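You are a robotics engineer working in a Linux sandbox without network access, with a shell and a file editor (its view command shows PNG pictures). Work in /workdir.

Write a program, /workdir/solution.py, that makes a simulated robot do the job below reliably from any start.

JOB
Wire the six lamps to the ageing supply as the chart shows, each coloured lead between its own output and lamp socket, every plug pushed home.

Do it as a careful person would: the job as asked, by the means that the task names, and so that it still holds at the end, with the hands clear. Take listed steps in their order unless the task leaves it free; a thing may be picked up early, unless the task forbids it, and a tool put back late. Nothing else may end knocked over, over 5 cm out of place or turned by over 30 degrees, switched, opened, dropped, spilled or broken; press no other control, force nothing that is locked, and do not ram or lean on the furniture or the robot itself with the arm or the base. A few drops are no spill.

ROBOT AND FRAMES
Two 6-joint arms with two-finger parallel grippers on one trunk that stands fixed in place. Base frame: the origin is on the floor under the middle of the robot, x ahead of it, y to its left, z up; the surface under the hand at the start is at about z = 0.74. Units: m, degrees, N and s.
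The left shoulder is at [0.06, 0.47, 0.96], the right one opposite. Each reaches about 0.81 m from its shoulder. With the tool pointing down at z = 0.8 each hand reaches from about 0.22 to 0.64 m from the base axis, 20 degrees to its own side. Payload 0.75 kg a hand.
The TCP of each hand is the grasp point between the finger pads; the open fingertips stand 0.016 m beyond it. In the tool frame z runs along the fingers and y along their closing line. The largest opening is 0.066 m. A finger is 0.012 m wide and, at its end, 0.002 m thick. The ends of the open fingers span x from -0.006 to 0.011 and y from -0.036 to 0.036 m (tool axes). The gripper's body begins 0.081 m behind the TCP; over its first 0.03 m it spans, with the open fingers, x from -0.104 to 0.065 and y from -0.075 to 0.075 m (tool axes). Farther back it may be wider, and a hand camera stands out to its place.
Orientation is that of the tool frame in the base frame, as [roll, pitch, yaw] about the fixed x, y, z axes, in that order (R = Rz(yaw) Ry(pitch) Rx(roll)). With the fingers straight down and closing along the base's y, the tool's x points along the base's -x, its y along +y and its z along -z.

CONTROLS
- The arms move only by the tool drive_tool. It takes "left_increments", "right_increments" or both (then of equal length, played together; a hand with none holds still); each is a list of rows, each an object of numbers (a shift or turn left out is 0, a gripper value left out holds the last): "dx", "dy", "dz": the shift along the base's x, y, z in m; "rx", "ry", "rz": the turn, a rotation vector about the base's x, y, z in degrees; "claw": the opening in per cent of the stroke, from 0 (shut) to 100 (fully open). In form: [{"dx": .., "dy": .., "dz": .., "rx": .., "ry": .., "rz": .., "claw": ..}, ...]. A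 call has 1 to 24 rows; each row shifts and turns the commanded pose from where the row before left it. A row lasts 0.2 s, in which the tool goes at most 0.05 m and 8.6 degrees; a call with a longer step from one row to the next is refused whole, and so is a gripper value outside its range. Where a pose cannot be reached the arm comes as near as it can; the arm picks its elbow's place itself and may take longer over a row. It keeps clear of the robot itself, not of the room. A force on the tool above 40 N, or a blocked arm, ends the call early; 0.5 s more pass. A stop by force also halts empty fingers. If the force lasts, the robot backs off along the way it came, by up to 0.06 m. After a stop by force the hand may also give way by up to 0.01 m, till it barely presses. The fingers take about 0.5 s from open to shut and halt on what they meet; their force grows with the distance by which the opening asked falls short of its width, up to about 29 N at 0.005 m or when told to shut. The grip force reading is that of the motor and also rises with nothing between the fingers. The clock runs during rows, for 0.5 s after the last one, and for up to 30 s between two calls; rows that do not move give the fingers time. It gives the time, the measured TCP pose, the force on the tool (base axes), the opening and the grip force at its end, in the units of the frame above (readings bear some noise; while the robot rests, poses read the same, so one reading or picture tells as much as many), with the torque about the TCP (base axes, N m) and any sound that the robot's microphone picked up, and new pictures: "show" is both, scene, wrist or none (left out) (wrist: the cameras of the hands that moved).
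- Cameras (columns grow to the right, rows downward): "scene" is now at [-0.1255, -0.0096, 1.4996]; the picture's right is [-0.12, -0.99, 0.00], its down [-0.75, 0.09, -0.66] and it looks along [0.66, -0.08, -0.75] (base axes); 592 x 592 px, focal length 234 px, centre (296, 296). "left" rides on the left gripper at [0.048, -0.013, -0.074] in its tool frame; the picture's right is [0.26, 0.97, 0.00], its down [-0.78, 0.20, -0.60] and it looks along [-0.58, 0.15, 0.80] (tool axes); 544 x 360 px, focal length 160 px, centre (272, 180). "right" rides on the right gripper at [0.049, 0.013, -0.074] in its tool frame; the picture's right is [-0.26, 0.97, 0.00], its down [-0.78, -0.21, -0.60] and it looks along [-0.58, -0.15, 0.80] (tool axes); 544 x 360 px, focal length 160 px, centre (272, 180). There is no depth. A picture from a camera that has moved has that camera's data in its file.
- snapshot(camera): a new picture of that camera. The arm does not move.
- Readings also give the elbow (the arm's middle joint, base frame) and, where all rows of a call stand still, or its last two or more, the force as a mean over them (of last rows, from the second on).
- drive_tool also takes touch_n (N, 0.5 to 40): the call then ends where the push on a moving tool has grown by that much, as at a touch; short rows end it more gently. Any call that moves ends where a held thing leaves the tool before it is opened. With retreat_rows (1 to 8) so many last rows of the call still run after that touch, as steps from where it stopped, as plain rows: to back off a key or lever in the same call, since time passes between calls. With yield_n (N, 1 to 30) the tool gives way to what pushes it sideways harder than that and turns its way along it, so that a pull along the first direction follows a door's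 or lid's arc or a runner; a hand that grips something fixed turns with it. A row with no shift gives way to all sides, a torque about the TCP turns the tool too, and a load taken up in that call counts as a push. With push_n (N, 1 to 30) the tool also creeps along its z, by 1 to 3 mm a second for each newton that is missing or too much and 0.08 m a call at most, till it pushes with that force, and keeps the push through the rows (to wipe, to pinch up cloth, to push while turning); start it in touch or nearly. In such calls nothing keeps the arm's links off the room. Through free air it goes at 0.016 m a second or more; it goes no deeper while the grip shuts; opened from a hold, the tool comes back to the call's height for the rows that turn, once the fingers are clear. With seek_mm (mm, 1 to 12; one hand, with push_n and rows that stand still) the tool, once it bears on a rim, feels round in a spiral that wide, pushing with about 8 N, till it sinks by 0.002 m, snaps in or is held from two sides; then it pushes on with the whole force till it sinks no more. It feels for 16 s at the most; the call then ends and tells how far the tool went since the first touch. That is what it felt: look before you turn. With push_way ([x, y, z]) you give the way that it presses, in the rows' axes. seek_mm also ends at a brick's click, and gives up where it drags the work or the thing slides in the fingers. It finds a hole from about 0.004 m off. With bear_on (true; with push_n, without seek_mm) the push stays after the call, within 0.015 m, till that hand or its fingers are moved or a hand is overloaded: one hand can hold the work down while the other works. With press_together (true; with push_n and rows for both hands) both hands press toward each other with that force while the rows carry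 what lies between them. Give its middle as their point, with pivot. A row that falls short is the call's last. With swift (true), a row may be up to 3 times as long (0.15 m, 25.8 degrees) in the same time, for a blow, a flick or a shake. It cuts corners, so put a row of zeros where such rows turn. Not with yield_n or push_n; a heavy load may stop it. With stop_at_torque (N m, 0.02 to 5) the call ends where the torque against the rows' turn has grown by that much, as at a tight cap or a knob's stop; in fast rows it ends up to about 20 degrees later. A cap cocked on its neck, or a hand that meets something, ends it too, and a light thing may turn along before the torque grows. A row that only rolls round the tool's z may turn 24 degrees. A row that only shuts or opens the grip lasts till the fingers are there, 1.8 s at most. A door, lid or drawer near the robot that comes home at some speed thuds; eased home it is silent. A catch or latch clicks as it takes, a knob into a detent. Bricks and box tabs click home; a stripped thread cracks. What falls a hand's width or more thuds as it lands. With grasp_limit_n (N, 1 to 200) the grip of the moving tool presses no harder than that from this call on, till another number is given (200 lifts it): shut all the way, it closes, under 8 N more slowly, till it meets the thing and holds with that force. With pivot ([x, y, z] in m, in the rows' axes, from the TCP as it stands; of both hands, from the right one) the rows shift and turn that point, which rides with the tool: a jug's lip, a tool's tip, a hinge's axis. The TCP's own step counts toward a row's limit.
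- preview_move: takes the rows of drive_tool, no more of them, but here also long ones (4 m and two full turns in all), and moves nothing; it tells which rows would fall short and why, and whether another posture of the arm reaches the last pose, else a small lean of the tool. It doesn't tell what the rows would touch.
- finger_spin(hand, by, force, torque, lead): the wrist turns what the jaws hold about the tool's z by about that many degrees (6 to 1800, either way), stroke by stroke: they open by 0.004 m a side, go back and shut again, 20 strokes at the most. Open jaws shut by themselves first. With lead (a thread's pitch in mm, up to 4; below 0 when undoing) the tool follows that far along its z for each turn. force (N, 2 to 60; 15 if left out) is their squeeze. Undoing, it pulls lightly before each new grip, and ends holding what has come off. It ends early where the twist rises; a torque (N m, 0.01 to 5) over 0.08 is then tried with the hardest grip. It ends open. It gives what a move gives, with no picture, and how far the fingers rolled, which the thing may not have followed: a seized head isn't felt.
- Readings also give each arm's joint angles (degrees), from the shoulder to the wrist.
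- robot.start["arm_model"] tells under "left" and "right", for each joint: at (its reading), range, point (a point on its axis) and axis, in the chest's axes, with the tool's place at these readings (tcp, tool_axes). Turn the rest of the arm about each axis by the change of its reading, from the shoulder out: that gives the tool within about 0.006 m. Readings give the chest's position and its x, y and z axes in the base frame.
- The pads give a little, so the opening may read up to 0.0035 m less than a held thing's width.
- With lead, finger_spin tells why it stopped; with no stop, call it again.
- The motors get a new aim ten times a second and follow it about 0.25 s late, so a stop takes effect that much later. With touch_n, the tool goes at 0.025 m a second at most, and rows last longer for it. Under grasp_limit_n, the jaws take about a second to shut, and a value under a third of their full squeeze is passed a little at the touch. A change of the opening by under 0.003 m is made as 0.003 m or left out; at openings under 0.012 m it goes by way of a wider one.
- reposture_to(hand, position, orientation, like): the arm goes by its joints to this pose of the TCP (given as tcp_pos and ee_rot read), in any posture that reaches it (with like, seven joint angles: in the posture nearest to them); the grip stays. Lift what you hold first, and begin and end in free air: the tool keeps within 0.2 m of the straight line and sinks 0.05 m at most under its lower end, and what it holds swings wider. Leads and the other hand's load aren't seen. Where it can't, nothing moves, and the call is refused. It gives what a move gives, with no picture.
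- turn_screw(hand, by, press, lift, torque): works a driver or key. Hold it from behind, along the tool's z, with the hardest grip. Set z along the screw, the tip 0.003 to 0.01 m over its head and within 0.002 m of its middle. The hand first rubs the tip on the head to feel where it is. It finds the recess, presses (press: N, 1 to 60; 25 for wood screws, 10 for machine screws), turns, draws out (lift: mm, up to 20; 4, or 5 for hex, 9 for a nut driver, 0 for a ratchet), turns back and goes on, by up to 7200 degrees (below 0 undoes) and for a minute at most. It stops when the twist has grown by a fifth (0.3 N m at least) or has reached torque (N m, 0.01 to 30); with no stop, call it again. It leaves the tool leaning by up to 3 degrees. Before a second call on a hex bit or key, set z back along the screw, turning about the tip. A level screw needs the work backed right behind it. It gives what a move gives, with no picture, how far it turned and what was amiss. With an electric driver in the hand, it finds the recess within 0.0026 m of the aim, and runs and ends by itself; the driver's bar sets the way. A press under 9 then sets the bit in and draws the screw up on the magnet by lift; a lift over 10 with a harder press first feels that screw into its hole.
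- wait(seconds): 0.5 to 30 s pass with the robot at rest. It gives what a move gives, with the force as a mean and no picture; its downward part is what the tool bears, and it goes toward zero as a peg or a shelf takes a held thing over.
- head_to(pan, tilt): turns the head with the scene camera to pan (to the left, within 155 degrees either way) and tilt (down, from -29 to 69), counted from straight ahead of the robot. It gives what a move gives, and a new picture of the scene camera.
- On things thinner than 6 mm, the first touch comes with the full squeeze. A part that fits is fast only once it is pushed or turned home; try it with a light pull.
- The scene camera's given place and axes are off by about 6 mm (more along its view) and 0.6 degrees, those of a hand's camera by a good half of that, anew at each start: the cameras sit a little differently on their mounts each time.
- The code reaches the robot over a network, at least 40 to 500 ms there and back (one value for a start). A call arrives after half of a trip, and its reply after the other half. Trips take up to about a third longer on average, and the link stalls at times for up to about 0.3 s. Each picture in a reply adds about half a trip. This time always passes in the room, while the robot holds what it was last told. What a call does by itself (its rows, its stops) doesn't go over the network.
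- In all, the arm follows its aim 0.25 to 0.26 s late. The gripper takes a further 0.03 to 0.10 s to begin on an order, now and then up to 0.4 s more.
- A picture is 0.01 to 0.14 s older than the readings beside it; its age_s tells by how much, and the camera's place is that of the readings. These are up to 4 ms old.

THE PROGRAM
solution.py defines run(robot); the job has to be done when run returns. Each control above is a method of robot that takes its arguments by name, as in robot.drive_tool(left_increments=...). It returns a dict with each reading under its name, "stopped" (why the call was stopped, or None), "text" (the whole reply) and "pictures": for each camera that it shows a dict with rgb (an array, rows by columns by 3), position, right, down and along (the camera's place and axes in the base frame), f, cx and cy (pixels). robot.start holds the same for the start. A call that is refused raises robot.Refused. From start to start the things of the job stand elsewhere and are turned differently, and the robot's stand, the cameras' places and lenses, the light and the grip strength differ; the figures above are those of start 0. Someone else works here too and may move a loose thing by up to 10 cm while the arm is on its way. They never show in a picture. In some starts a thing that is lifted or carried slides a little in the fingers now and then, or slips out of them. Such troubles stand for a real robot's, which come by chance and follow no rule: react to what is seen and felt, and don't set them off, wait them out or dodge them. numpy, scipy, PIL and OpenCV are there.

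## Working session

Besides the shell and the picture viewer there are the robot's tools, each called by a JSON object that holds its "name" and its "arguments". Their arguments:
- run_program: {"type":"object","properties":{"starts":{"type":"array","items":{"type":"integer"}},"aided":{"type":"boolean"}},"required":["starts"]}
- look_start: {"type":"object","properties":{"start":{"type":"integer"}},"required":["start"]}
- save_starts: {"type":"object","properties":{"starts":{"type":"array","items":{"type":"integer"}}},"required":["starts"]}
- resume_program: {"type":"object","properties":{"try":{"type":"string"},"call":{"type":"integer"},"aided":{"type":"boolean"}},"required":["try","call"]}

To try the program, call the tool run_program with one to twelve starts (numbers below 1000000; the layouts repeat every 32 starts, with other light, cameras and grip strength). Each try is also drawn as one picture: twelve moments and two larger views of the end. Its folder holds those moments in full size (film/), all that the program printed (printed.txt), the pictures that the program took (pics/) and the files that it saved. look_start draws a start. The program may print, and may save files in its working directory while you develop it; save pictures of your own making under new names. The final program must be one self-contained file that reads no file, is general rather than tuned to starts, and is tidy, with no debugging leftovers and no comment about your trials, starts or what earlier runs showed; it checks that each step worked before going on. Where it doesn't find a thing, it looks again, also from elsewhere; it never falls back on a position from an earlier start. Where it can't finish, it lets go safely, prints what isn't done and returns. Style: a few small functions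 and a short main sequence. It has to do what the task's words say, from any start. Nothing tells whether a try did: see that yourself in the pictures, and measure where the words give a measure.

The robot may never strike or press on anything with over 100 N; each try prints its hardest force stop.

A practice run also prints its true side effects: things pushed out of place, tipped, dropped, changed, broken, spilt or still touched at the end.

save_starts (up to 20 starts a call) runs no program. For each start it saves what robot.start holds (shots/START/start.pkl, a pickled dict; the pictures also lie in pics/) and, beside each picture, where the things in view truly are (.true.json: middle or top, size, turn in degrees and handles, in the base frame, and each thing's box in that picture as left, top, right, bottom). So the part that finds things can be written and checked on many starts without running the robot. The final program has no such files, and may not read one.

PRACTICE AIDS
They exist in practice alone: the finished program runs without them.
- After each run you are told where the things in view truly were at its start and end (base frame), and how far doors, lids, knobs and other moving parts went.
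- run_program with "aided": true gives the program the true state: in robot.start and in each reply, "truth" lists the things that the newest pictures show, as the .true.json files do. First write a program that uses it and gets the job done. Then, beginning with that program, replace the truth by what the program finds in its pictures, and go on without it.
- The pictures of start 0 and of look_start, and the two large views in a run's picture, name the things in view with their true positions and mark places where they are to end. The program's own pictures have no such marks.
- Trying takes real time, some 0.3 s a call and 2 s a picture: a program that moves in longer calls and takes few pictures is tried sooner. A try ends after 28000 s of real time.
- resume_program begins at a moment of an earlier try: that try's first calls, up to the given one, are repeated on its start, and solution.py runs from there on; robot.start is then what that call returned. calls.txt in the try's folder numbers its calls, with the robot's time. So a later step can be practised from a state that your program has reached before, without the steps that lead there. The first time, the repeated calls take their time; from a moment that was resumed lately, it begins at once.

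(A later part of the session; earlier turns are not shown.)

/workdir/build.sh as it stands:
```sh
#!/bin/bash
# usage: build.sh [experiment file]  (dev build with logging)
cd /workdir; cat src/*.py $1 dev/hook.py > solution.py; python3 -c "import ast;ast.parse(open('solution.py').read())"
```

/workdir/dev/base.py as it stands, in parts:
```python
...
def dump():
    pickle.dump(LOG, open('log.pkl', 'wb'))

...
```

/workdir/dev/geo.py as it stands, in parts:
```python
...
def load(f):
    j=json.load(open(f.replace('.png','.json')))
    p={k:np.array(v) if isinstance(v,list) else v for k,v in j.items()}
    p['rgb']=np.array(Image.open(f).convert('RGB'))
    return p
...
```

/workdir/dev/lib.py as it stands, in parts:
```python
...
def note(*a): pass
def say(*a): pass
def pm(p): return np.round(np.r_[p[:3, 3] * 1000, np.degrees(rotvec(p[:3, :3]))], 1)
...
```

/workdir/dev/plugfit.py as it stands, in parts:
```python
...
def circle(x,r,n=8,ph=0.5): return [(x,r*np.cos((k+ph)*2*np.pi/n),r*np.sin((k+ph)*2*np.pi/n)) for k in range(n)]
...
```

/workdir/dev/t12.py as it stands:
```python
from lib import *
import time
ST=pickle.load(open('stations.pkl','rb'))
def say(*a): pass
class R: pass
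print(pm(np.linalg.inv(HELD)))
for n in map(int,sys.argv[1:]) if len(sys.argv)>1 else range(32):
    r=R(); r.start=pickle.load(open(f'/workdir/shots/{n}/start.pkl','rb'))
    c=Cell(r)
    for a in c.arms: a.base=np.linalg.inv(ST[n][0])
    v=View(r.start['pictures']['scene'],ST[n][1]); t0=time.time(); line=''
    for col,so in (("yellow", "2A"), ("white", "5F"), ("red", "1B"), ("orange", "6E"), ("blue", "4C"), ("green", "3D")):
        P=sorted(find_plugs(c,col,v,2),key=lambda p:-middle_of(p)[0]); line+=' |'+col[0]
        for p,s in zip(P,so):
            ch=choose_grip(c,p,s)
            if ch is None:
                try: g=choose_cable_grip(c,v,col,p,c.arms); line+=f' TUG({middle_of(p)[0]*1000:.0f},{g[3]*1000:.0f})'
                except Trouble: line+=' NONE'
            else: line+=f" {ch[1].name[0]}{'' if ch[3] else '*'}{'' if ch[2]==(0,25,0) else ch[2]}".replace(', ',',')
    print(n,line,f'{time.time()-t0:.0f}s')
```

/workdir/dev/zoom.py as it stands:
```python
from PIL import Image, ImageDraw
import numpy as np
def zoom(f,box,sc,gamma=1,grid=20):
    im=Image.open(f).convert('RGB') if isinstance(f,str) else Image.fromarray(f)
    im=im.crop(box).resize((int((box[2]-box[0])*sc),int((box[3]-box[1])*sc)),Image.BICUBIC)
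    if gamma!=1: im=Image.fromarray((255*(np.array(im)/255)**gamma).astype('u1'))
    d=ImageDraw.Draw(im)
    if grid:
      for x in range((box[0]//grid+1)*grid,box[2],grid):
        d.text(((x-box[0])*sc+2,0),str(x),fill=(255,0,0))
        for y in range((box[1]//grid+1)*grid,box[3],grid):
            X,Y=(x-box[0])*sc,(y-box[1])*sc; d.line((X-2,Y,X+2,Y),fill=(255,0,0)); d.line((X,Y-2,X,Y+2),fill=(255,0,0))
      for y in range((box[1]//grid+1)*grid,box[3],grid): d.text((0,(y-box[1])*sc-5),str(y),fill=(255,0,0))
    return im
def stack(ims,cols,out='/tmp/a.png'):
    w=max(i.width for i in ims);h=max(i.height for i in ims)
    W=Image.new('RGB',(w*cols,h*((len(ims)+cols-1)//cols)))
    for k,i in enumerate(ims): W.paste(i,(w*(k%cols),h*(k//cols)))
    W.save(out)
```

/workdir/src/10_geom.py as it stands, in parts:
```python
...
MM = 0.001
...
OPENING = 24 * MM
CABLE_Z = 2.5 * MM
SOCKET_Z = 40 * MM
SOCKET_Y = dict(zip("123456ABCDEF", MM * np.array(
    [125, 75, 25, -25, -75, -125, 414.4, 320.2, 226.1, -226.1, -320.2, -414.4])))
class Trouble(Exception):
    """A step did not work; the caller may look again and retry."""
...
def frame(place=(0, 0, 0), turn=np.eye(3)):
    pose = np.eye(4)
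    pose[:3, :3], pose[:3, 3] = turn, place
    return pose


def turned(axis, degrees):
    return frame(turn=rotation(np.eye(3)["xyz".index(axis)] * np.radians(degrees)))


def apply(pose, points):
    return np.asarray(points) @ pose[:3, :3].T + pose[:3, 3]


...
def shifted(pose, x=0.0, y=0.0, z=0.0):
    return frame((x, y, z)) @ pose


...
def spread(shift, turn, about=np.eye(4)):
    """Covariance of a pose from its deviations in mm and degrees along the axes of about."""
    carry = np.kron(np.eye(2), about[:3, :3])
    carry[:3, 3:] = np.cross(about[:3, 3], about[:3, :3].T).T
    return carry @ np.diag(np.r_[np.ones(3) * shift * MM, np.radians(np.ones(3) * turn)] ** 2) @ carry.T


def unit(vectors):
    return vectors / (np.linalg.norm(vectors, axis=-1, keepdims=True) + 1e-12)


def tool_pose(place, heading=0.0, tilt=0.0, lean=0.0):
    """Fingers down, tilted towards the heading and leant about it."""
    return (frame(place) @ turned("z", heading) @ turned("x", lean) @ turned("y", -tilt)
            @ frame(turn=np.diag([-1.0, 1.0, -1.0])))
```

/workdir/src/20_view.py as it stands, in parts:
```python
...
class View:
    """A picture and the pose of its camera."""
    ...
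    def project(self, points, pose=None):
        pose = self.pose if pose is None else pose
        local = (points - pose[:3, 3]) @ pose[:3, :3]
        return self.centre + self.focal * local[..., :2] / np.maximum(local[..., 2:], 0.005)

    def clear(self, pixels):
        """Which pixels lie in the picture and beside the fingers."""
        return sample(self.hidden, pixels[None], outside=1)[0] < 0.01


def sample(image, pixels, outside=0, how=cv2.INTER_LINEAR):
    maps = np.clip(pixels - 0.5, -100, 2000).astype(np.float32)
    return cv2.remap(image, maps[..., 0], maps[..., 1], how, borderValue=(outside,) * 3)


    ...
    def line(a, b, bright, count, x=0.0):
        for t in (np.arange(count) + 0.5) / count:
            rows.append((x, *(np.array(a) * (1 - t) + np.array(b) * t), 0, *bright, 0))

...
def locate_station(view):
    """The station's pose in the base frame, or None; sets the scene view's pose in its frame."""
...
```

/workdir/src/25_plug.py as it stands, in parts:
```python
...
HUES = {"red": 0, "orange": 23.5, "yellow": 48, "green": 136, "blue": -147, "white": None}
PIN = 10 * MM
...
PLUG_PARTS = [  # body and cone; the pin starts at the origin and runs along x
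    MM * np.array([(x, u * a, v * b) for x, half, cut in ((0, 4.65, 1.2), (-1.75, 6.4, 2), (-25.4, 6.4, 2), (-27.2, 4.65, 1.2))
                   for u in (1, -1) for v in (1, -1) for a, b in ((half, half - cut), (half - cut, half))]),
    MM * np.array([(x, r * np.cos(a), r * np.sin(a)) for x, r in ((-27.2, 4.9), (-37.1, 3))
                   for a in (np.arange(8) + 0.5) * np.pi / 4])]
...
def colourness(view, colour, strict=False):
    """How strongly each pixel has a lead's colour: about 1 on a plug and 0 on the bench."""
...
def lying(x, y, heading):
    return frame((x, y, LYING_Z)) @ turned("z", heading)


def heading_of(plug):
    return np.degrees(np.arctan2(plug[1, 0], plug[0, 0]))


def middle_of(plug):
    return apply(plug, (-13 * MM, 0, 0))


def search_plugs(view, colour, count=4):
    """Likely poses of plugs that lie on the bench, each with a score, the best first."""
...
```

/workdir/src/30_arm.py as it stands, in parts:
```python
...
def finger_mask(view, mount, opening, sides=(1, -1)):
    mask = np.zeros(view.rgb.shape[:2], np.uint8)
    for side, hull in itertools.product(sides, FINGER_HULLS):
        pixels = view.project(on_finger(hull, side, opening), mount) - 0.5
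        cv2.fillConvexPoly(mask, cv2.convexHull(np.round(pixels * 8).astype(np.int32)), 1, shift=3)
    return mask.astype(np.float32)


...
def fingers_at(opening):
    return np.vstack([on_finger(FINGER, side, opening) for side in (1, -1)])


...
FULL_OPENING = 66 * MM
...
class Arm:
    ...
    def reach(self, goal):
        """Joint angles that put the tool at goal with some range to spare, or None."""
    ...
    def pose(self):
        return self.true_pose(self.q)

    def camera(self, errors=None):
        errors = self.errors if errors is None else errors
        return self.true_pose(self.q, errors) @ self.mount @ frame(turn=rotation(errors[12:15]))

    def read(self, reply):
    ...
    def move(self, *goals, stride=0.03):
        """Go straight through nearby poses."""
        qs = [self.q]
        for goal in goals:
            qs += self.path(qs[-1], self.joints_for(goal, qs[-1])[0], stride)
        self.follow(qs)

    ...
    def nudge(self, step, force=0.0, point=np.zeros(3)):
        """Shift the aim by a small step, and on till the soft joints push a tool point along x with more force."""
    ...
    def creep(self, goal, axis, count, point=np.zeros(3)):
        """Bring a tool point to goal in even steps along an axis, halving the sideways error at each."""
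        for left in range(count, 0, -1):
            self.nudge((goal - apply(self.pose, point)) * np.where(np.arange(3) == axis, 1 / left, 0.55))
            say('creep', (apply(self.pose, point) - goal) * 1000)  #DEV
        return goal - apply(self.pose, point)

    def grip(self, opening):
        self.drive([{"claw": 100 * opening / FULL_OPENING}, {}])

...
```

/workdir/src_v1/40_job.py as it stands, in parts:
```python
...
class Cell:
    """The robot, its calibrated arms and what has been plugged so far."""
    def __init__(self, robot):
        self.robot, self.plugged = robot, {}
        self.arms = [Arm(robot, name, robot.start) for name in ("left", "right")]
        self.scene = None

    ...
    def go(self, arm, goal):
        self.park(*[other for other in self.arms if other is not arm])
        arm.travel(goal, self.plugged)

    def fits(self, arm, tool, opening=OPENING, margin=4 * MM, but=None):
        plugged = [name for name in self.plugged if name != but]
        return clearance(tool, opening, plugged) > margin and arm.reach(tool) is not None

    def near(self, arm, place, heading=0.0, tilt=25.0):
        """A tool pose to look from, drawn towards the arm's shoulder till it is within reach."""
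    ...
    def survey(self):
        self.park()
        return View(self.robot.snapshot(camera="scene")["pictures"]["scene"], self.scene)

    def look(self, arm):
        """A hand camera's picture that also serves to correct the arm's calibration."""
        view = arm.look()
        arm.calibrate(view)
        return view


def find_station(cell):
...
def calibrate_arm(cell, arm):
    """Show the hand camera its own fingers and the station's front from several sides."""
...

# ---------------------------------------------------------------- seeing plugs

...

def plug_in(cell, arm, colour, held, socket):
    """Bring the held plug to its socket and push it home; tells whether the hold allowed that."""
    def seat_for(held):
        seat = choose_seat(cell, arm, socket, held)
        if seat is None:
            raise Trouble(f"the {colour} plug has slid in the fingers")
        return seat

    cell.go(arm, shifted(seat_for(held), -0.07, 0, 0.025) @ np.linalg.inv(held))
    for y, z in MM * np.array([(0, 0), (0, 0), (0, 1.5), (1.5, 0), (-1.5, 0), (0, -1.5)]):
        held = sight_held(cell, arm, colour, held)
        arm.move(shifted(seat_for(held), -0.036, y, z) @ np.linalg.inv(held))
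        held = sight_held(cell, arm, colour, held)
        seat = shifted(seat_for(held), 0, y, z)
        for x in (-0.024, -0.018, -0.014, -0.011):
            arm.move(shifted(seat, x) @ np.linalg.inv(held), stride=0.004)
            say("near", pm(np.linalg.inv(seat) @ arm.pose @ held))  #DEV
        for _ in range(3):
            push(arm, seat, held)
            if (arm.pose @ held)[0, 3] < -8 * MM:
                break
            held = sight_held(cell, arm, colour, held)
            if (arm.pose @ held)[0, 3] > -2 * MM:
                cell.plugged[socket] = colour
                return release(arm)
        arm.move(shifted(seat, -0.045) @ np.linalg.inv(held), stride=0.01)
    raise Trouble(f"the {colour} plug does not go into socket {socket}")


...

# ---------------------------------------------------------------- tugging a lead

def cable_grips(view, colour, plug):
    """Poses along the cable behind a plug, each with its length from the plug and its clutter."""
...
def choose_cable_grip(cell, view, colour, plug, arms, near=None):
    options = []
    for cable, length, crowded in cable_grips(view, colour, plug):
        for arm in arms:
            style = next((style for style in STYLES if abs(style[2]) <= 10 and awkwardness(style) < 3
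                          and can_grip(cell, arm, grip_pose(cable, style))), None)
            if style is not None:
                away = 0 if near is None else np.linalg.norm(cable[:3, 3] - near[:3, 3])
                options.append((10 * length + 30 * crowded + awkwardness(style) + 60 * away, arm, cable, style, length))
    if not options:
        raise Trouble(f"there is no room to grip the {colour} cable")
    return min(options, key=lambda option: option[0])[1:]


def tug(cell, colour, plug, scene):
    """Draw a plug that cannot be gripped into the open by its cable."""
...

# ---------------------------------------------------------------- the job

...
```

```bash
cd /workdir && python3 - <<'E'
s=open('src/40_job.py').read()
head=s[:s.index('# ---------------------------------------------------------------- seeing plugs')]
head=head.replace('''        self.robot, self.plugged = robot, {}
''','''        self.robot, self.plugged, self.failures = robot, {}, dict.fromkeys(HUES, 0)
''')
open('src/40_job.py','w').write(head.rstrip()+'\n')
E
git init -q 2>/dev/null; mv src/40_job.py src/40_cell.py
cat > src/50_see.py <<'E'


# ---------------------------------------------------------------- seeing plugs

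PINCH = frame((-12.4 * MM, 0, 0))  # the point on a plug where the fingers take it
SIGHT_LINE = PINCH @ turned("y", 35)  # its x runs along the hand camera's view of a held plug
ON_BENCH = spread((5, 5, 1.5), (8, 4, 10))
IN_HAND = spread((0.1, 0.5, 1.0), (2, 5, 1.5), SIGHT_LINE)
SLIPPED = spread((2, 0.5, 2), (2, 5, 1.5), SIGHT_LINE)
IN_SOCKET = spread((4, 0.3, 0.3), (12, 1, 1))


def seat_of(socket, roll=0.0):
    return frame((0, SOCKET_Y[socket], SOCKET_Z)) @ turned("x", roll)


def hide_plugged(cell, view):
    for socket in cell.plugged:
        corners = view.project(apply(seat_of(socket), np.vstack(PLUG_PARTS) * [1.2, 1.3, 1.3]))
        cv2.fillConvexPoly(view.hidden, cv2.convexHull(corners.astype(np.int32)), 1)
    return view


def distance(plug, other):
    return np.linalg.norm(middle_of(plug) - middle_of(other))


def loose_plugs(view, colour, guesses=()):
    """The plugs that a hand camera's picture confirms, each with the share of its outline seen."""
    starts = [*guesses, *(plug for _, plug in search_plugs(view, colour, 3))]
    starts += [plug @ frame((-27 * MM, 0, 0)) @ turned("z", 180) for plug in starts]
    found = []
    for plug, share in sorted((fit_plug(view, colour, start, ON_BENCH) for start in starts), key=lambda fit: -fit[1]):
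        expected = any(distance(plug, guess) < 8 * MM for guess in guesses)
        if share > (0.5 if expected else 0.68) and all(distance(plug, other) > 11 * MM for _, other in found):
            found.append((share, plug))
    return found


def sight_plug(view, colour, guess):
    """The plug nearest to the guess in a hand camera's picture."""
    found = loose_plugs(view, colour, [guess])
    say("sight", *[f"{s:.2f}{pm(p)}" for s, p in found])  #DEV
    if not found:
        raise Trouble(f"no {colour} plug lies there")
    return min(found, key=lambda f: distance(f[1], guess) - 0.05 * f[0])[1]


def sweep(cell, colour):
    """Look for a lead's loose plugs with the hand cameras, all along the bench."""
    for y, arm in itertools.product((0.1, 0.3, 0.48), cell.arms):
        cell.go(arm, cell.near(arm, (-0.22, arm.side * y, 0.13), tilt=0))
        arm.grip(FULL_OPENING)
        found = [plug for _, plug in loose_plugs(hide_plugged(cell, cell.look(arm)), colour)]
        say("sweep", arm.name, y, *[pm(p) for p in found])  #DEV
        if found:
            return found
    raise Trouble(f"no loose {colour} plug was found")


def find_plugs(cell, colour, scene):
    """The loose plugs of a lead, the one nearest to the station first."""
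    count = 2 - list(cell.plugged.values()).count(colour)
    found = search_plugs(hide_plugged(cell, scene), colour, count)
    say("found", colour, *[f"{s:.2f}{pm(p)[[0, 1, 5]].astype(int)}" for s, p in search_plugs(scene, colour)])  #DEV
    plugs = [plug for score, plug in found if score > 0.6]
    if not plugs or cell.failures[colour] % 4 == 2:
        plugs = sweep(cell, colour)
    return sorted(plugs, key=lambda plug: -middle_of(plug)[0])


def clutter(view):
    """How strongly each pixel has the colour of any lead."""
    return np.max([colourness(view, colour, strict=True) for colour in HUES], 0) * (1 - view.hidden)


def cable_beside(view, plug):
    """Whether a cable lies where the fingers would come down."""
    spots = MM * np.array([[(x, side * y, 0) for x in range(-20, -4, 2)] for side in (1, -1) for y in range(9, 16)])
    spots = apply(lying(*plug[:2, 3], heading_of(plug)), spots) * [1, 1, 0] + [0, 0, CABLE_Z]
    corners = view.project(apply(plug, PLUG_PARTS[0] * [1, 1.2, 1.2]))
    amount = cv2.fillConvexPoly(clutter(view), cv2.convexHull(corners.astype(np.int32)), 0)
    return (sample(amount, view.project(spots)) > 0.5).sum() > 5


def sight_held(cell, arm, colour, held):
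    """The held plug's pose on the tool; it may have turned or slid since it was last seen.

    A plug that is held over its corners counts as square to the fingers, as its pin is round."""
    if not 10 * MM < arm.opening < 18.5 * MM:
        raise Trouble(f"the {colour} plug has slipped out")
    view = cell.look(arm)
    view.hidden = finger_mask(view, np.linalg.inv(arm.pose) @ view.pose, arm.opening, (-arm.side,))
    corner = np.interp(arm.opening / MM, (12, 14.5, 16, 16.9), (0, 13, 26, 45))

    def best(moves, covariance):
        options = []
        for (x, z, pitch), roll in itertools.product(moves, {corner, -corner} if corner > 4 else {0}):
            start = held @ PINCH @ frame((x * MM, 0, z * MM)) @ turned("y", pitch) @ np.linalg.inv(PINCH)
            plug, share = fit_plug(view, colour, arm.pose @ start @ turned("x", roll), covariance)
            options.append((share - np.hypot(x, z) / 100 - abs(pitch) / 300, plug @ turned("x", -roll)))
        return max(options, key=lambda option: option[0])

    share, plug = best([(0, 0, 0), (0, 0, -10)], IN_HAND)
    if share < 0.6:
        other = best(itertools.product((0, -5, 5), (0, -3, 3), (0, -15, 15, -30)), SLIPPED)
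        share, plug = other if other[0] > share + 0.05 else (share, plug)
    say("held", pm(np.linalg.inv(HELD) @ np.linalg.inv(arm.pose) @ plug), round(share, 2), "at", pm(plug))  #DEV
    note("held", dict(colour=colour, plug=plug, tool=arm.pose, before=held, share=share, opening=arm.opening))  #DEV
    return np.linalg.inv(arm.pose) @ plug, share > 0.45


def seated_depth(view, colour, socket):
    """How far a plug's front stands off the panel, or None if it is not in the socket."""
    plug, share = max((fit_plug(view, colour, shifted(seat_of(socket, roll), x * MM), IN_SOCKET)
                       for x in (0, -4, -8) for roll in (0, -22, 22, 45)), key=lambda fit: fit[1])
    say("seated", socket, pm(np.linalg.inv(seat_of(socket)) @ plug), round(share, 2))  #DEV
    return -plug[0, 3] if share > 0.5 else None
E
cat > src/60_grip.py <<'E'


# ---------------------------------------------------------------- choosing grips

TILT = 27


def grip_pose(thing, style, floor):
    """The tool astride the thing's origin, with its fingertips at the floor's height."""
    swivel, tilt, lean = style
    tool = tool_pose(thing[:3, 3], heading_of(thing) + swivel, tilt, lean)
    lowest = apply(tool, fingers_at(14 * MM))[:, 2].min()
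    return tool @ frame((0, 0, (floor - lowest) / tool[2, 2]))


def plug_grip(plug, style, high=False):
    """A grip on a plug; a high one keeps the fingertips above the cables."""
    return grip_pose(plug @ PINCH, style, max(middle_of(plug)[2] - 6.5 * MM, 5.5 * MM if high else 1.5 * MM))


def awkwardness(style):
    swivel, tilt, lean = style
    return abs((swivel + 90) % 180 - 90) / 12 + abs(tilt - TILT) / 16 + (lean / 12) ** 2 + (swivel > 90) / 2


STYLES = sorted(itertools.product((0, 15, -15, 30, -30, 180, 165, 195, 150, 210), (TILT, 34, 21, 10, 0, -12),
                                  (0, 10, -10, 20, -20)), key=awkwardness)
DIRECT_STYLES = [style for style in STYLES if style[0] < 90 and style[1] > 20]
HELD = np.linalg.inv(plug_grip(lying(0, 0, 0), STYLES[0])) @ lying(0, 0, 0)
SEAT_TURNS = sorted(itertools.product((0, 10, -10, 20, -20, 30, -30), (0, 3, -3, 6, -6)),
                    key=lambda turn: abs(turn[0]) + 5 * abs(turn[1]))


def can_grip(cell, arm, tool):
    return all(cell.fits(arm, shifted(tool, z=z)) for z in (0, 0.05))


def choose_seat(cell, arm, socket, held, turns=SEAT_TURNS):
    """The plug's seat, rolled and a little pitched so that the hand fits there, or None."""
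    for roll, pitch in turns:
        seat = seat_of(socket, roll) @ turned("y", pitch)
        tool = seat @ np.linalg.inv(held)
        if cell.fits(arm, tool, margin=2 * MM, but=socket) and arm.reach(shifted(tool, -0.05)) is not None:
            return seat
    return None


def direct_grips(cell, plug, socket, styles=DIRECT_STYLES):
    """For each arm that can take the plug straight to the socket: cost, arm and style."""
    for arm in cell.arms:
        seats = {}
        for tilt in {style[1] for style in styles}:
            held = np.linalg.inv(plug_grip(lying(0, 0, 0), (0, tilt, 0))) @ lying(0, 0, 0)
            seats[tilt] = choose_seat(cell, arm, socket, held, [turn for turn in SEAT_TURNS if not turn[1]])
        for style in styles:
            if seats[style[1]] is not None and can_grip(cell, arm, plug_grip(plug, style)):
                yield awkwardness(style) + 3 * abs(seats[style[1]][2, 1]), arm, style
                break


def choose_grip(cell, plug, socket):
    """The cheapest grip as cost, arm, style and whether it serves for plugging in; or None."""
    options = [(*option, True) for option in direct_grips(cell, plug, socket)]
    for arm in cell.arms if not options or min(option[0] for option in options) > 4 else ():
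        style = next((style for style in STYLES if can_grip(cell, arm, plug_grip(plug, style))), None)
        if style is not None:
            options.append((4 + awkwardness(style), arm, style, False))
    return min(options, key=lambda option: option[0], default=None)
E
cat > src/70_handle.py <<'E'


# ---------------------------------------------------------------- handling plugs

FINGERTIP = np.array([2.5 * MM, 0, 12 * MM])
PIN_TIP = np.array([PIN, 0, 0])


def close_on(arm, tool, least, most):
    """Sink onto a grip pose and shut the fingers; checks the width of what they hold."""
    left = arm.creep(apply(tool, FINGERTIP), 2, 5, FINGERTIP)
    if abs(left[2]) < 3.5 * MM and np.linalg.norm(left) < 6 * MM:
        arm.grip(0)
    say("closed", left * 1000, arm.opening, arm.force)  #DEV
    if not least < arm.opening < most:
        raise Trouble(f"the fingers hold {arm.opening / MM:.0f} mm")


def release(arm):
    arm.grip(OPENING)
    arm.move(arm.pose @ frame((0, 0, -0.012)), shifted(arm.pose, -0.01, 0, 0.035), stride=0.012)


def hover_over(cell, colour, plug, socket):
    """Bring a hand over a plug, following it if it lies elsewhere by then."""
    for _ in range(3):
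        choice = choose_grip(cell, plug, socket)
        if choice is None:
            raise Trouble(f"there is no room to grip the {colour} plug")
        _, arm, style, direct = choice
        say("pick", arm.name, style, direct, pm(plug))  #DEV
        cell.go(arm, shifted(plug_grip(plug, style), z=0.05))
        arm.grip(OPENING)
        view = hide_plugged(cell, cell.look(arm))
        before, plug = plug, sight_plug(view, colour, plug)
        if distance(before, plug) < 0.025 and before[:3, 0] @ plug[:3, 0] > 0.9 \
                and can_grip(cell, arm, plug_grip(plug, style)):
            return arm, style, direct, plug, cable_beside(view, plug)
    raise Trouble(f"the {colour} plug could not be approached")


def pick_plug(cell, colour, plug, socket):
    """Take a plug off the bench. Returns the arm, the plug's pose on it and if it can go straight in."""
    arm, style, direct, plug, high = hover_over(cell, colour, plug, socket)
    arm.move(shifted(plug_grip(plug, style), z=0.022))
    before, plug = plug, sight_plug(hide_plugged(cell, cell.look(arm)), colour, plug)
    if distance(before, plug) > 0.012:
        raise Trouble(f"the {colour} plug has moved")
    say("high", high)  #DEV
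    close_on(arm, plug_grip(plug, style, high or cell.failures[colour] % 2), 10 * MM, 18.5 * MM)
    pinch = apply(np.linalg.inv(arm.pose), apply(plug, PINCH[:3, 3])) * [1, 0, 1]
    along = unit(arm.pose[:3, :3].T @ plug[:3, 0] * [1, 0, 1])
    across = np.array([0, -np.sign(along[0]), 0])
    held = frame(pinch, np.c_[along, across, np.cross(along, across)]) @ np.linalg.inv(PINCH)
    arm.move(shifted(arm.pose, z=0.05))
    held, sure = sight_held(cell, arm, colour, held)
    return arm, held, direct and sure


def lay_down(cell, arm, colour, held, socket, scene):
    """Lay the held plug on a free spot from which it can be taken straight to the socket."""
    spots = np.array(list(itertools.product(np.arange(-0.2, -0.09, 0.02), np.arange(-0.46, 0.47, 0.03),
                                            (0, 30, -30, 60, -60))))
    places = np.c_[spots[:, :2], 0 * spots[:, 0]]
    around = MM * np.array([(x, y, 0) for x in range(-24, 25, 4) for y in range(-24, 25, 4)])
    cost = (8 * sample(clutter(scene), scene.project(places[:, None] + around)).mean(1)
            + 2 * np.linalg.norm(places - middle_of(arm.pose @ held), axis=1)
            + 2 * np.abs(places[:, 1] - SOCKET_Y[socket]) + np.abs(spots[:, 2]) / 150)
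    for name in (name for name in cell.plugged if cell.plugged[name] == colour):
        cost[np.hypot(places[:, 0], places[:, 1] - SOCKET_Y[name]) > 0.36] = np.inf
    order = [k for k in np.argsort(cost) if cost[k] < np.inf]
    for easy, k in itertools.product((DIRECT_STYLES[:4], None), order):
        plug = lying(*spots[k]) @ np.linalg.inv(PINCH)
        tool = plug @ np.linalg.inv(held)
        tool = shifted(tool, z=max(2 * MM - apply(tool, fingers_at(14 * MM))[:, 2].min(), 1.5 * MM))
        if can_grip(cell, arm, tool) and (easy is None or any(direct_grips(cell, plug, socket, easy))):
            say("lay down", spots[k], easy is None)  #DEV
            cell.go(arm, shifted(tool, z=0.05))
            arm.move(shifted(tool, z=0.015))
            arm.creep(tool[:3, 3], 2, 2)
            return release(arm)
    raise Trouble(f"there is no spot for the {colour} plug")


def push(arm, held):
    """Push the plug along its socket with rising force; tells whether it snapped home."""
    tip = apply(held, PIN_TIP)
    force, more, step, snapped = 0, 3, 2 * MM, False
    for _ in range(16):
        before = apply(arm.pose, tip)[0]
        arm.nudge((step, 0, 0), more, tip)
        force, depth = force + more, apply(arm.pose, tip)[0]
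        say("push", force, pm(arm.pose @ held), arm.force, arm.reply.get("heard", ""))  #DEV
        if snapped or np.linalg.norm(arm.force) > 34:
            break
        snapped = "snap" in arm.reply.get("heard", "")
        step = np.clip(depth - before, 0, 3 * MM)
        more = 3 * (step < MM and not snapped)
        if more and force >= (9 if depth < 2.5 * MM else 18):
            break
    return snapped or "snap" in arm.reply.get("heard", ""), force


def ease_off(arm, held, force):
    arm.nudge((-2 * MM, 0, 0), -force, apply(held, PIN_TIP))


def touching(arm, held):
    """The hold, corrected along the line of sight so that the pin's tip lies on the panel."""
    plug = arm.pose @ held
    tip = apply(plug, PIN_TIP)
    ray = (tip - arm.camera()[:3, 3]) * [1, 0, 1]
    say("touch", tip * 1000, ray / ray[0])  #DEV
    return np.linalg.inv(arm.pose) @ shifted(plug, *ray / ray[0] * np.clip(-tip[0], -3 * MM, 3 * MM))


def aim_at(cell, arm, colour, held, socket):
    """Bring the pin's tip just before the socket. Returns the hold, or None if it does not serve."""
    for distance_ in (0.055, 0.045):
        seat = choose_seat(cell, arm, socket, held)
        if seat is None:
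            return None
        arm.move(shifted(seat, -distance_) @ np.linalg.inv(held))


def plug_in(cell, arm, colour, held, socket):
    """Bring the held plug to its socket and push it home. Returns the hold if that did not work."""
    mouth = seat_of(socket)[:3, 3]
    seat = choose_seat(cell, arm, socket, held)
    if seat is None:
        return held
    cell.go(arm, shifted(seat, -0.08, 0, 0.02) @ np.linalg.inv(held))
    for _ in range(5):
        held, sure = sight_held(cell, arm, colour, held)
        seat = choose_seat(cell, arm, socket, held)
        if not sure or seat is None:
            break
        arm.move(shifted(seat, -0.045) @ np.linalg.inv(held))
        arm.creep(mouth - [0.022, 0, 0], 0, 2, apply(held, PIN_TIP))
        held, sure = sight_held(cell, arm, colour, held)
        if sure and (arm.pose @ held)[:3, 0] @ seat[:3, 0] > np.cos(np.radians(4)):
            left = arm.creep(mouth - [4 * MM, 0, 0], 0, 4, apply(held, PIN_TIP))
            for x in (3 * MM, 2 * MM):
                if np.linalg.norm(left[1:]) > 0.6 * MM:
                    left = arm.creep(mouth - [x, 0, 0], 0, 1, apply(held, PIN_TIP))
            snapped, force = push(arm, held)
            if snapped:
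                cell.plugged[socket] = colour
                ease_off(arm, held, force)
                return release(arm)
            held, sure = sight_held(cell, arm, colour, held)
            if sure and apply(arm.pose @ held, PIN_TIP)[0] < 3 * MM:
                held = touching(arm, held)
            ease_off(arm, held, force)
        arm.move(shifted(arm.pose, -0.065 - (arm.pose @ held)[0, 3]), stride=0.015)
    cell.failures[colour] += 1
    return held


def let_go(cell):
    """Set down whatever is held, open the fingers and rise clear."""
    for arm in cell.arms:
        try:
            tip = apply(arm.pose, fingers_at(14 * MM))[:, 2].min()
            if 2 * MM < arm.opening < 19 * MM and 8 * MM < tip < 0.15:
                back = min(0, -0.1 - arm.pose[0, 3])
                arm.move(shifted(arm.pose, back), shifted(arm.pose, back, 0, 8 * MM - tip), stride=0.015)
            if tip < 0.15:
                release(arm)
        except Trouble:
            arm.grip(OPENING)
E
python3 - <<'E'
s=open('/workdir/src/70_handle.py').read()
i=s.index('def aim_at'); j=s.index('def plug_in')
open('/workdir/src/70_handle.py','w').write(s[:i]+s[j:])
old=open('/workdir/src_v1/40_job.py').read()
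t=old[old.index('# ---------------------------------------------------------------- tugging a lead'):old.index('# ---------------------------------------------------------------- the job')]
t=t.replace('grip_pose(cable, style)','grip_pose(cable, style, 0)')
open('/workdir/src/80_tug.py','w').write('\n\n'+t.rstrip()+'\n')
E
cat > src/90_job.py <<'E'


# ---------------------------------------------------------------- the job

def fill_socket(cell, colour, socket):
    """One go at getting a plug of this lead into the socket, or at least nearer to that."""
    scene = cell.survey()
    plugs = find_plugs(cell, colour, scene)
    failures = cell.failures[colour]
    plug = plugs[failures // 2 % len(plugs)]
    if failures % 5 == 4 or choose_grip(cell, plug, socket) is None:
        tug(cell, colour, plug, scene)
        cell.failures[colour] += failures % 5 == 4
        return
    arm, held, direct = pick_plug(cell, colour, plug, socket)
    if direct:
        held = plug_in(cell, arm, colour, held, socket)
    if socket in cell.plugged:
        seated_depth(cell.look(arm), colour, socket)
    else:
        lay_down(cell, arm, colour, held, socket, scene)


def wire(cell, colour, socket):
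    for attempt in range(6):
        if socket in cell.plugged:
            return
        say("=====", colour, socket, attempt, cell.failures[colour])  #DEV
        try:
            fill_socket(cell, colour, socket)
        except Trouble as trouble:
            print(f"{colour} lead, socket {socket}: {trouble}")
            say("TROUBLE", trouble)  #DEV
            cell.failures[colour] += 1
            let_go(cell)


def run(robot):
    cell = Cell(robot)
    find_station(cell)
    for arm in cell.arms:
        calibrate_arm(cell, arm)
    for colour, sockets in 2 * (("yellow", "2A"), ("white", "5F"), ("red", "1B"), ("orange", "6E"), ("blue", "4C"), ("green", "3D")):
        for socket in sockets:
            wire(cell, colour, socket)
    cell.survey()
    print("missing", [s for s in SOCKET_Y if s not in cell.plugged])
E
rm -rf .git; ./build.sh; cd dev; python3 - <<'E'
from lib import *
import time
ST={}
for n in range(32):
    st=pickle.load(open(f'/workdir/shots/{n}/start.pkl','rb'))
    v=View(st['pictures']['scene']); s=locate_station(v); ST[n]=(s,v.pose)
pickle.dump(ST,open('stations.pkl','wb'))
E
sed -i 's/find_plugs(c,col,v,2)/[p for s,p in search_plugs(v,col,2) if s>0.6]/; s/(0,25,0)/(0,27,0)/' t12.py; time python3 t12.py 1 4 7 9 13 14 16 23 27 28 29 30
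```

```text
[-19.5   0.   14.    0.  153.    0. ]
1  |y l(0,27,-10) l |w r r |r l l |o r(30,21,10) r(15,21,0) |b l l(0,27,10) |g r(15,27,10) r 1s
4  |y l(-30,21,-10) l(0,27,-10) |w r r |r l l |o l r(30,27,10) |b l l |g r*(180,27,0) r 1s
7  |y l(0,34,-20) l |w r r(0,27,-10) |r l(-15,27,0) l(0,27,-10) |o r*(180,27,0) l* |b l l |g r(0,27,10) r 1s
9  |y NONE l(-30,27,-10) |w TUG(-14,144) r(15,27,10) |r l(-15,21,-10) l(0,21,-10) |o r*(180,27,-10) r*(180,27,0) |b l l |g r r 4s
13  |y l l |w TUG(-8,228) r(15,21,10) |r r r* |o r(30,21,10) r(15,21,10) |b l* l |g r r 3s
14  |y l(0,27,-10) l |w r(15,21,10) r |r r* r*(0,27,10) |o r*(180,27,-10) r*(180,27,0) |b l l |g r r 1s
16  |y l(0,27,-10) l |w r(0,21,10) r |r l l(0,27,10) |o r r |b l l(0,27,10) |g r r 1s
23  |y l(0,27,-20) l(0,27,-10) |w r(30,34,10) r |r l*(180,34,0) l(-15,21,-10) |o l(30,27,20) r*(180,27,0) |b l l |g r r(0,27,-10) 1s
27  |y l l |w TUG(-10,150) r(0,34,10) |r l(0,27,10) l(0,27,10) |o l r(15,21,10) |b l l |g r r 3s
28  |y l(0,21,0) l |w r(0,21,10) r |r l l(15,27,10) |o r(30,34,20) r(0,27,10) |b l l |g r r(0,21,0) 1s
29  |y l l |w r r |r l(0,27,10) l(0,27,-10) |o l r(0,21,0) |b l l |g r 1s
30  |y NONE l(-15,21,-10) |w r(15,27,10) r |r l l |o r(15,27,10) r |b l l |g r r 2s
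real	0m22.318s
user	0m22.034s
sys	0m0.379s
```

```bash
cd /workdir/dev && cat > t19.py <<'E'
from lib import *
ST=pickle.load(open('stations.pkl','rb')); ims=[]
class R: pass
for n,col in ((9,'yellow'),(30,'yellow'),(13,'white'),(27,'white'),(9,'white'),(23,'orange')):
    r=R(); r.start=pickle.load(open(f'/workdir/shots/{n}/start.pkl','rb'))
    c=Cell(r)
    for a in c.arms: a.base=np.linalg.inv(ST[n][0])
    v=View(r.start['pictures']['scene'],ST[n][1])
    p=sorted([p for s,p in search_plugs(v,col,2)],key=lambda p:-middle_of(p)[0])[0]
    S=.0007; y0=middle_of(p)[1]; y0=y0-np.sign(y0)*0.1
    y,x=np.meshgrid(np.arange(y0+.2,y0-.2,-S),np.arange(.02,-.16,-S))
    px=v.project(np.stack([x,y,0*x+CABLE_Z],-1))
    im=sample(v.rgb,px,how=cv2.INTER_CUBIC).clip(0,255).astype('u1')
    m=(sample(colourness(v,col,True),px)*255).astype('u1'); m=np.dstack([m]*3)
    P=lambda q:(int((y0+.2-q[1])/S),int((.02-q[0])/S))
    for cb,l,cr in cable_grips(v,col,p):
        cv2.line(m,P(apply(cb,(-.004,0,0))),P(apply(cb,(.004,0,0))),(255,0,0),2)
    try:
        g=choose_cable_grip(c,v,col,p,c.arms); cv2.circle(m,P(g[1][:3,3]),8,(0,255,0),2); print(n,g[0].name,g[2:],pm(g[1]))
    except Trouble: print(n,'none')
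    ims+=[Image.fromarray(im),Image.fromarray(m)]
stack(ims,2)
E
python3 t19.py
```

```text
9 none
30 none
13 right ((180, 27, 0), 0.228) [-32.  -52.    2.5   0.    0.  162.6]
27 right ((180, 27, 0), 0.15) [ -56.  -256.     2.5    0.     0.   116. ]
9 right ((180, 27, 10), 0.14400000000000002) [ -46.  -126.     2.5    0.     0.   112.5]
23 none
```

View /tmp/a.png

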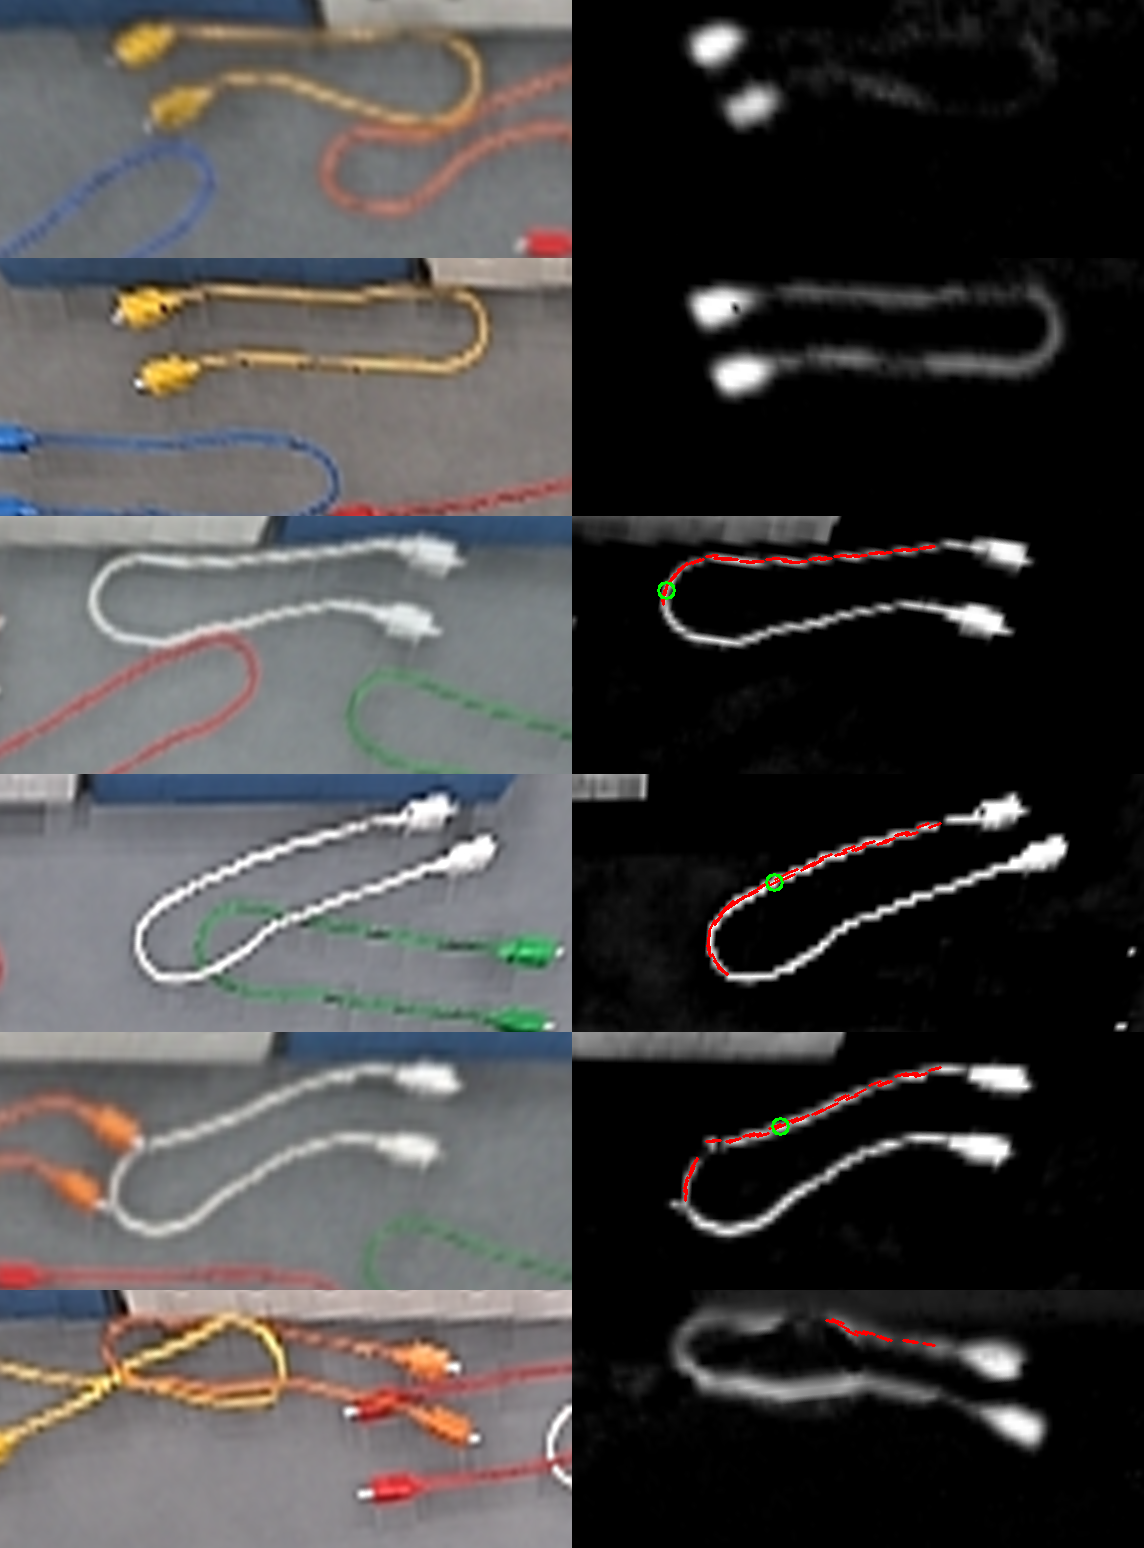

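```bash
cd /workdir && cat > src/80_tug.py <<'E'


# ---------------------------------------------------------------- tugging a lead

CABLE_STYLES = [style for style in STYLES if abs(style[2]) <= 10 and awkwardness(style) < 3.5]


def cable_grips(view, colour, plug):
    """Poses along the cable behind a plug, each with its length from the plug and its clutter."""
    x, y = np.meshgrid(np.arange(-0.3, 0, 2 * MM), np.arange(-0.62, 0.62, 2 * MM), indexing="ij")
    places = np.stack([x, y, 0 * x + CABLE_Z], -1)
    amounts = {name: sample(colourness(view, name, strict=True) * (1 - view.hidden), view.project(places))
               for name in HUES}
    own = amounts.pop(colour)
    others = np.max(list(amounts.values()), 0)
    crowded = cv2.blur(others, (13, 13))
    passable = cv2.dilate((own > 0.2).astype(np.uint8), np.ones((5, 5)))
    reached = (np.linalg.norm(places - middle_of(plug), axis=-1) < 15 * MM).astype(np.uint8)
    for step in range(1, 46):
        front = cv2.dilate(reached, cv2.getStructuringElement(cv2.MORPH_ELLIPSE, (7, 7))) * passable > reached
        reached[front] = 1
        if step > 5 and own[front].max(initial=0) > 0.3:
            place = places[front][own[front].argmax()]
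            near = (np.linalg.norm(places - place, axis=-1) < 14 * MM) * own
            sizes, ways = np.linalg.eigh(np.cov(places[near > 0][:, :2].T, aweights=near[near > 0] ** 2))
            if sizes[1] > 3 * sizes[0]:
                heading = np.degrees(np.arctan2(ways[1, 1], ways[0, 1]))
                yield frame(place) @ turned("z", heading), 6 * MM * step, crowded[front][own[front].argmax()]


def choose_cable_grip(cell, colour, plug):
    """Look at the cable behind a plug. Returns an arm, a pose on the cable, a style and the length to the plug."""
    y = apply(plug, (-0.11, 0, 0))[1]
    arm = min(cell.arms, key=lambda arm: abs(apply(arm.base, arm.pivots[1])[1] - y))
    cell.go(arm, cell.near(arm, (np.clip(middle_of(plug)[0] - 0.08, -0.22, -0.11), y, 0.18), tilt=10))
    arm.grip(FULL_OPENING)
    options = []
    for cable, length, crowded in cable_grips(cell.look(arm), colour, plug):
        for arm in cell.arms:
            style = next((style for style in CABLE_STYLES if can_grip(cell, arm, grip_pose(cable, style, 0))), None)
            if style is not None:
                options.append((10 * length + 30 * crowded + awkwardness(style), arm, cable, style, length))
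    if not options:
        raise Trouble(f"there is no room to grip the {colour} cable")
    return min(options, key=lambda option: option[0])[1:]


def tug(cell, colour, plug):
    """Draw a plug that cannot be gripped into the open by its cable."""
    arm, cable, style, length = choose_cable_grip(cell, colour, plug)
    say("tug", arm.name, pm(cable), style, length)  #DEV
    cell.go(arm, shifted(grip_pose(cable, style, 0), z=0.05))
    arm.grip(OPENING)
    view = cell.look(arm)
    offsets = MM * np.array([[(x, y, 0) for x in range(-6, 7, 2)] for y in range(-12, 13)])
    seen = sample(colourness(view, colour, strict=True), view.project(apply(cable, offsets))).mean(1)
    if seen.max() < 0.3:
        raise Trouble(f"the {colour} cable is not there")
    cable = cable @ frame(offsets[np.convolve(seen, np.ones(3), "same").argmax(), 3])
    arm.move(shifted(grip_pose(cable, style, 0), z=0.02))
    close_on(arm, grip_pose(cable, style, 0), 1.5 * MM, 9.5 * MM)
    start, middle = arm.pose, middle_of(plug)
    wanted = np.array([-0.13, np.clip(middle[1], -0.4, 0.4), 0])
    shifts = np.array([(x, y, 0) for x in np.arange(-0.24, -0.05, 0.02) - start[0, 3]
                       for y in np.arange(-0.16, 0.17, 0.02)])
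    ends = cable[:3, 3] + shifts
    drawn = ends + unit(middle - ends) * np.minimum(np.linalg.norm(middle - ends, axis=1), length + 0.015)[:, None]
    cost = (np.linalg.norm((drawn - wanted) * [1, 0.25, 0], axis=1) + 0.1 * np.linalg.norm(shifts, axis=1)
            + (np.linalg.norm(drawn - middle, axis=1) < 0.05))
    for name in (name for name in cell.plugged if cell.plugged[name] == colour):
        cost += 2 * (np.hypot(ends[:, 0], ends[:, 1] - SOCKET_Y[name]) > 0.42 - length)
    shift = next((shifts[k] for k in np.argsort(cost) if can_grip(cell, arm, shifted(start, *shifts[k]))), None)
    say("tug by", shift)  #DEV
    if shift is not None:
        arm.move(shifted(start, z=0.02), shifted(start, *shift[:2], 0.02), shifted(start, *shift[:2], 0.005), stride=0.02)
    release(arm)
E
sed -i 's/tug(cell, colour, plug, scene)/tug(cell, colour, plug)/' src/90_job.py && ./build.sh
```

```text
(no output)
```

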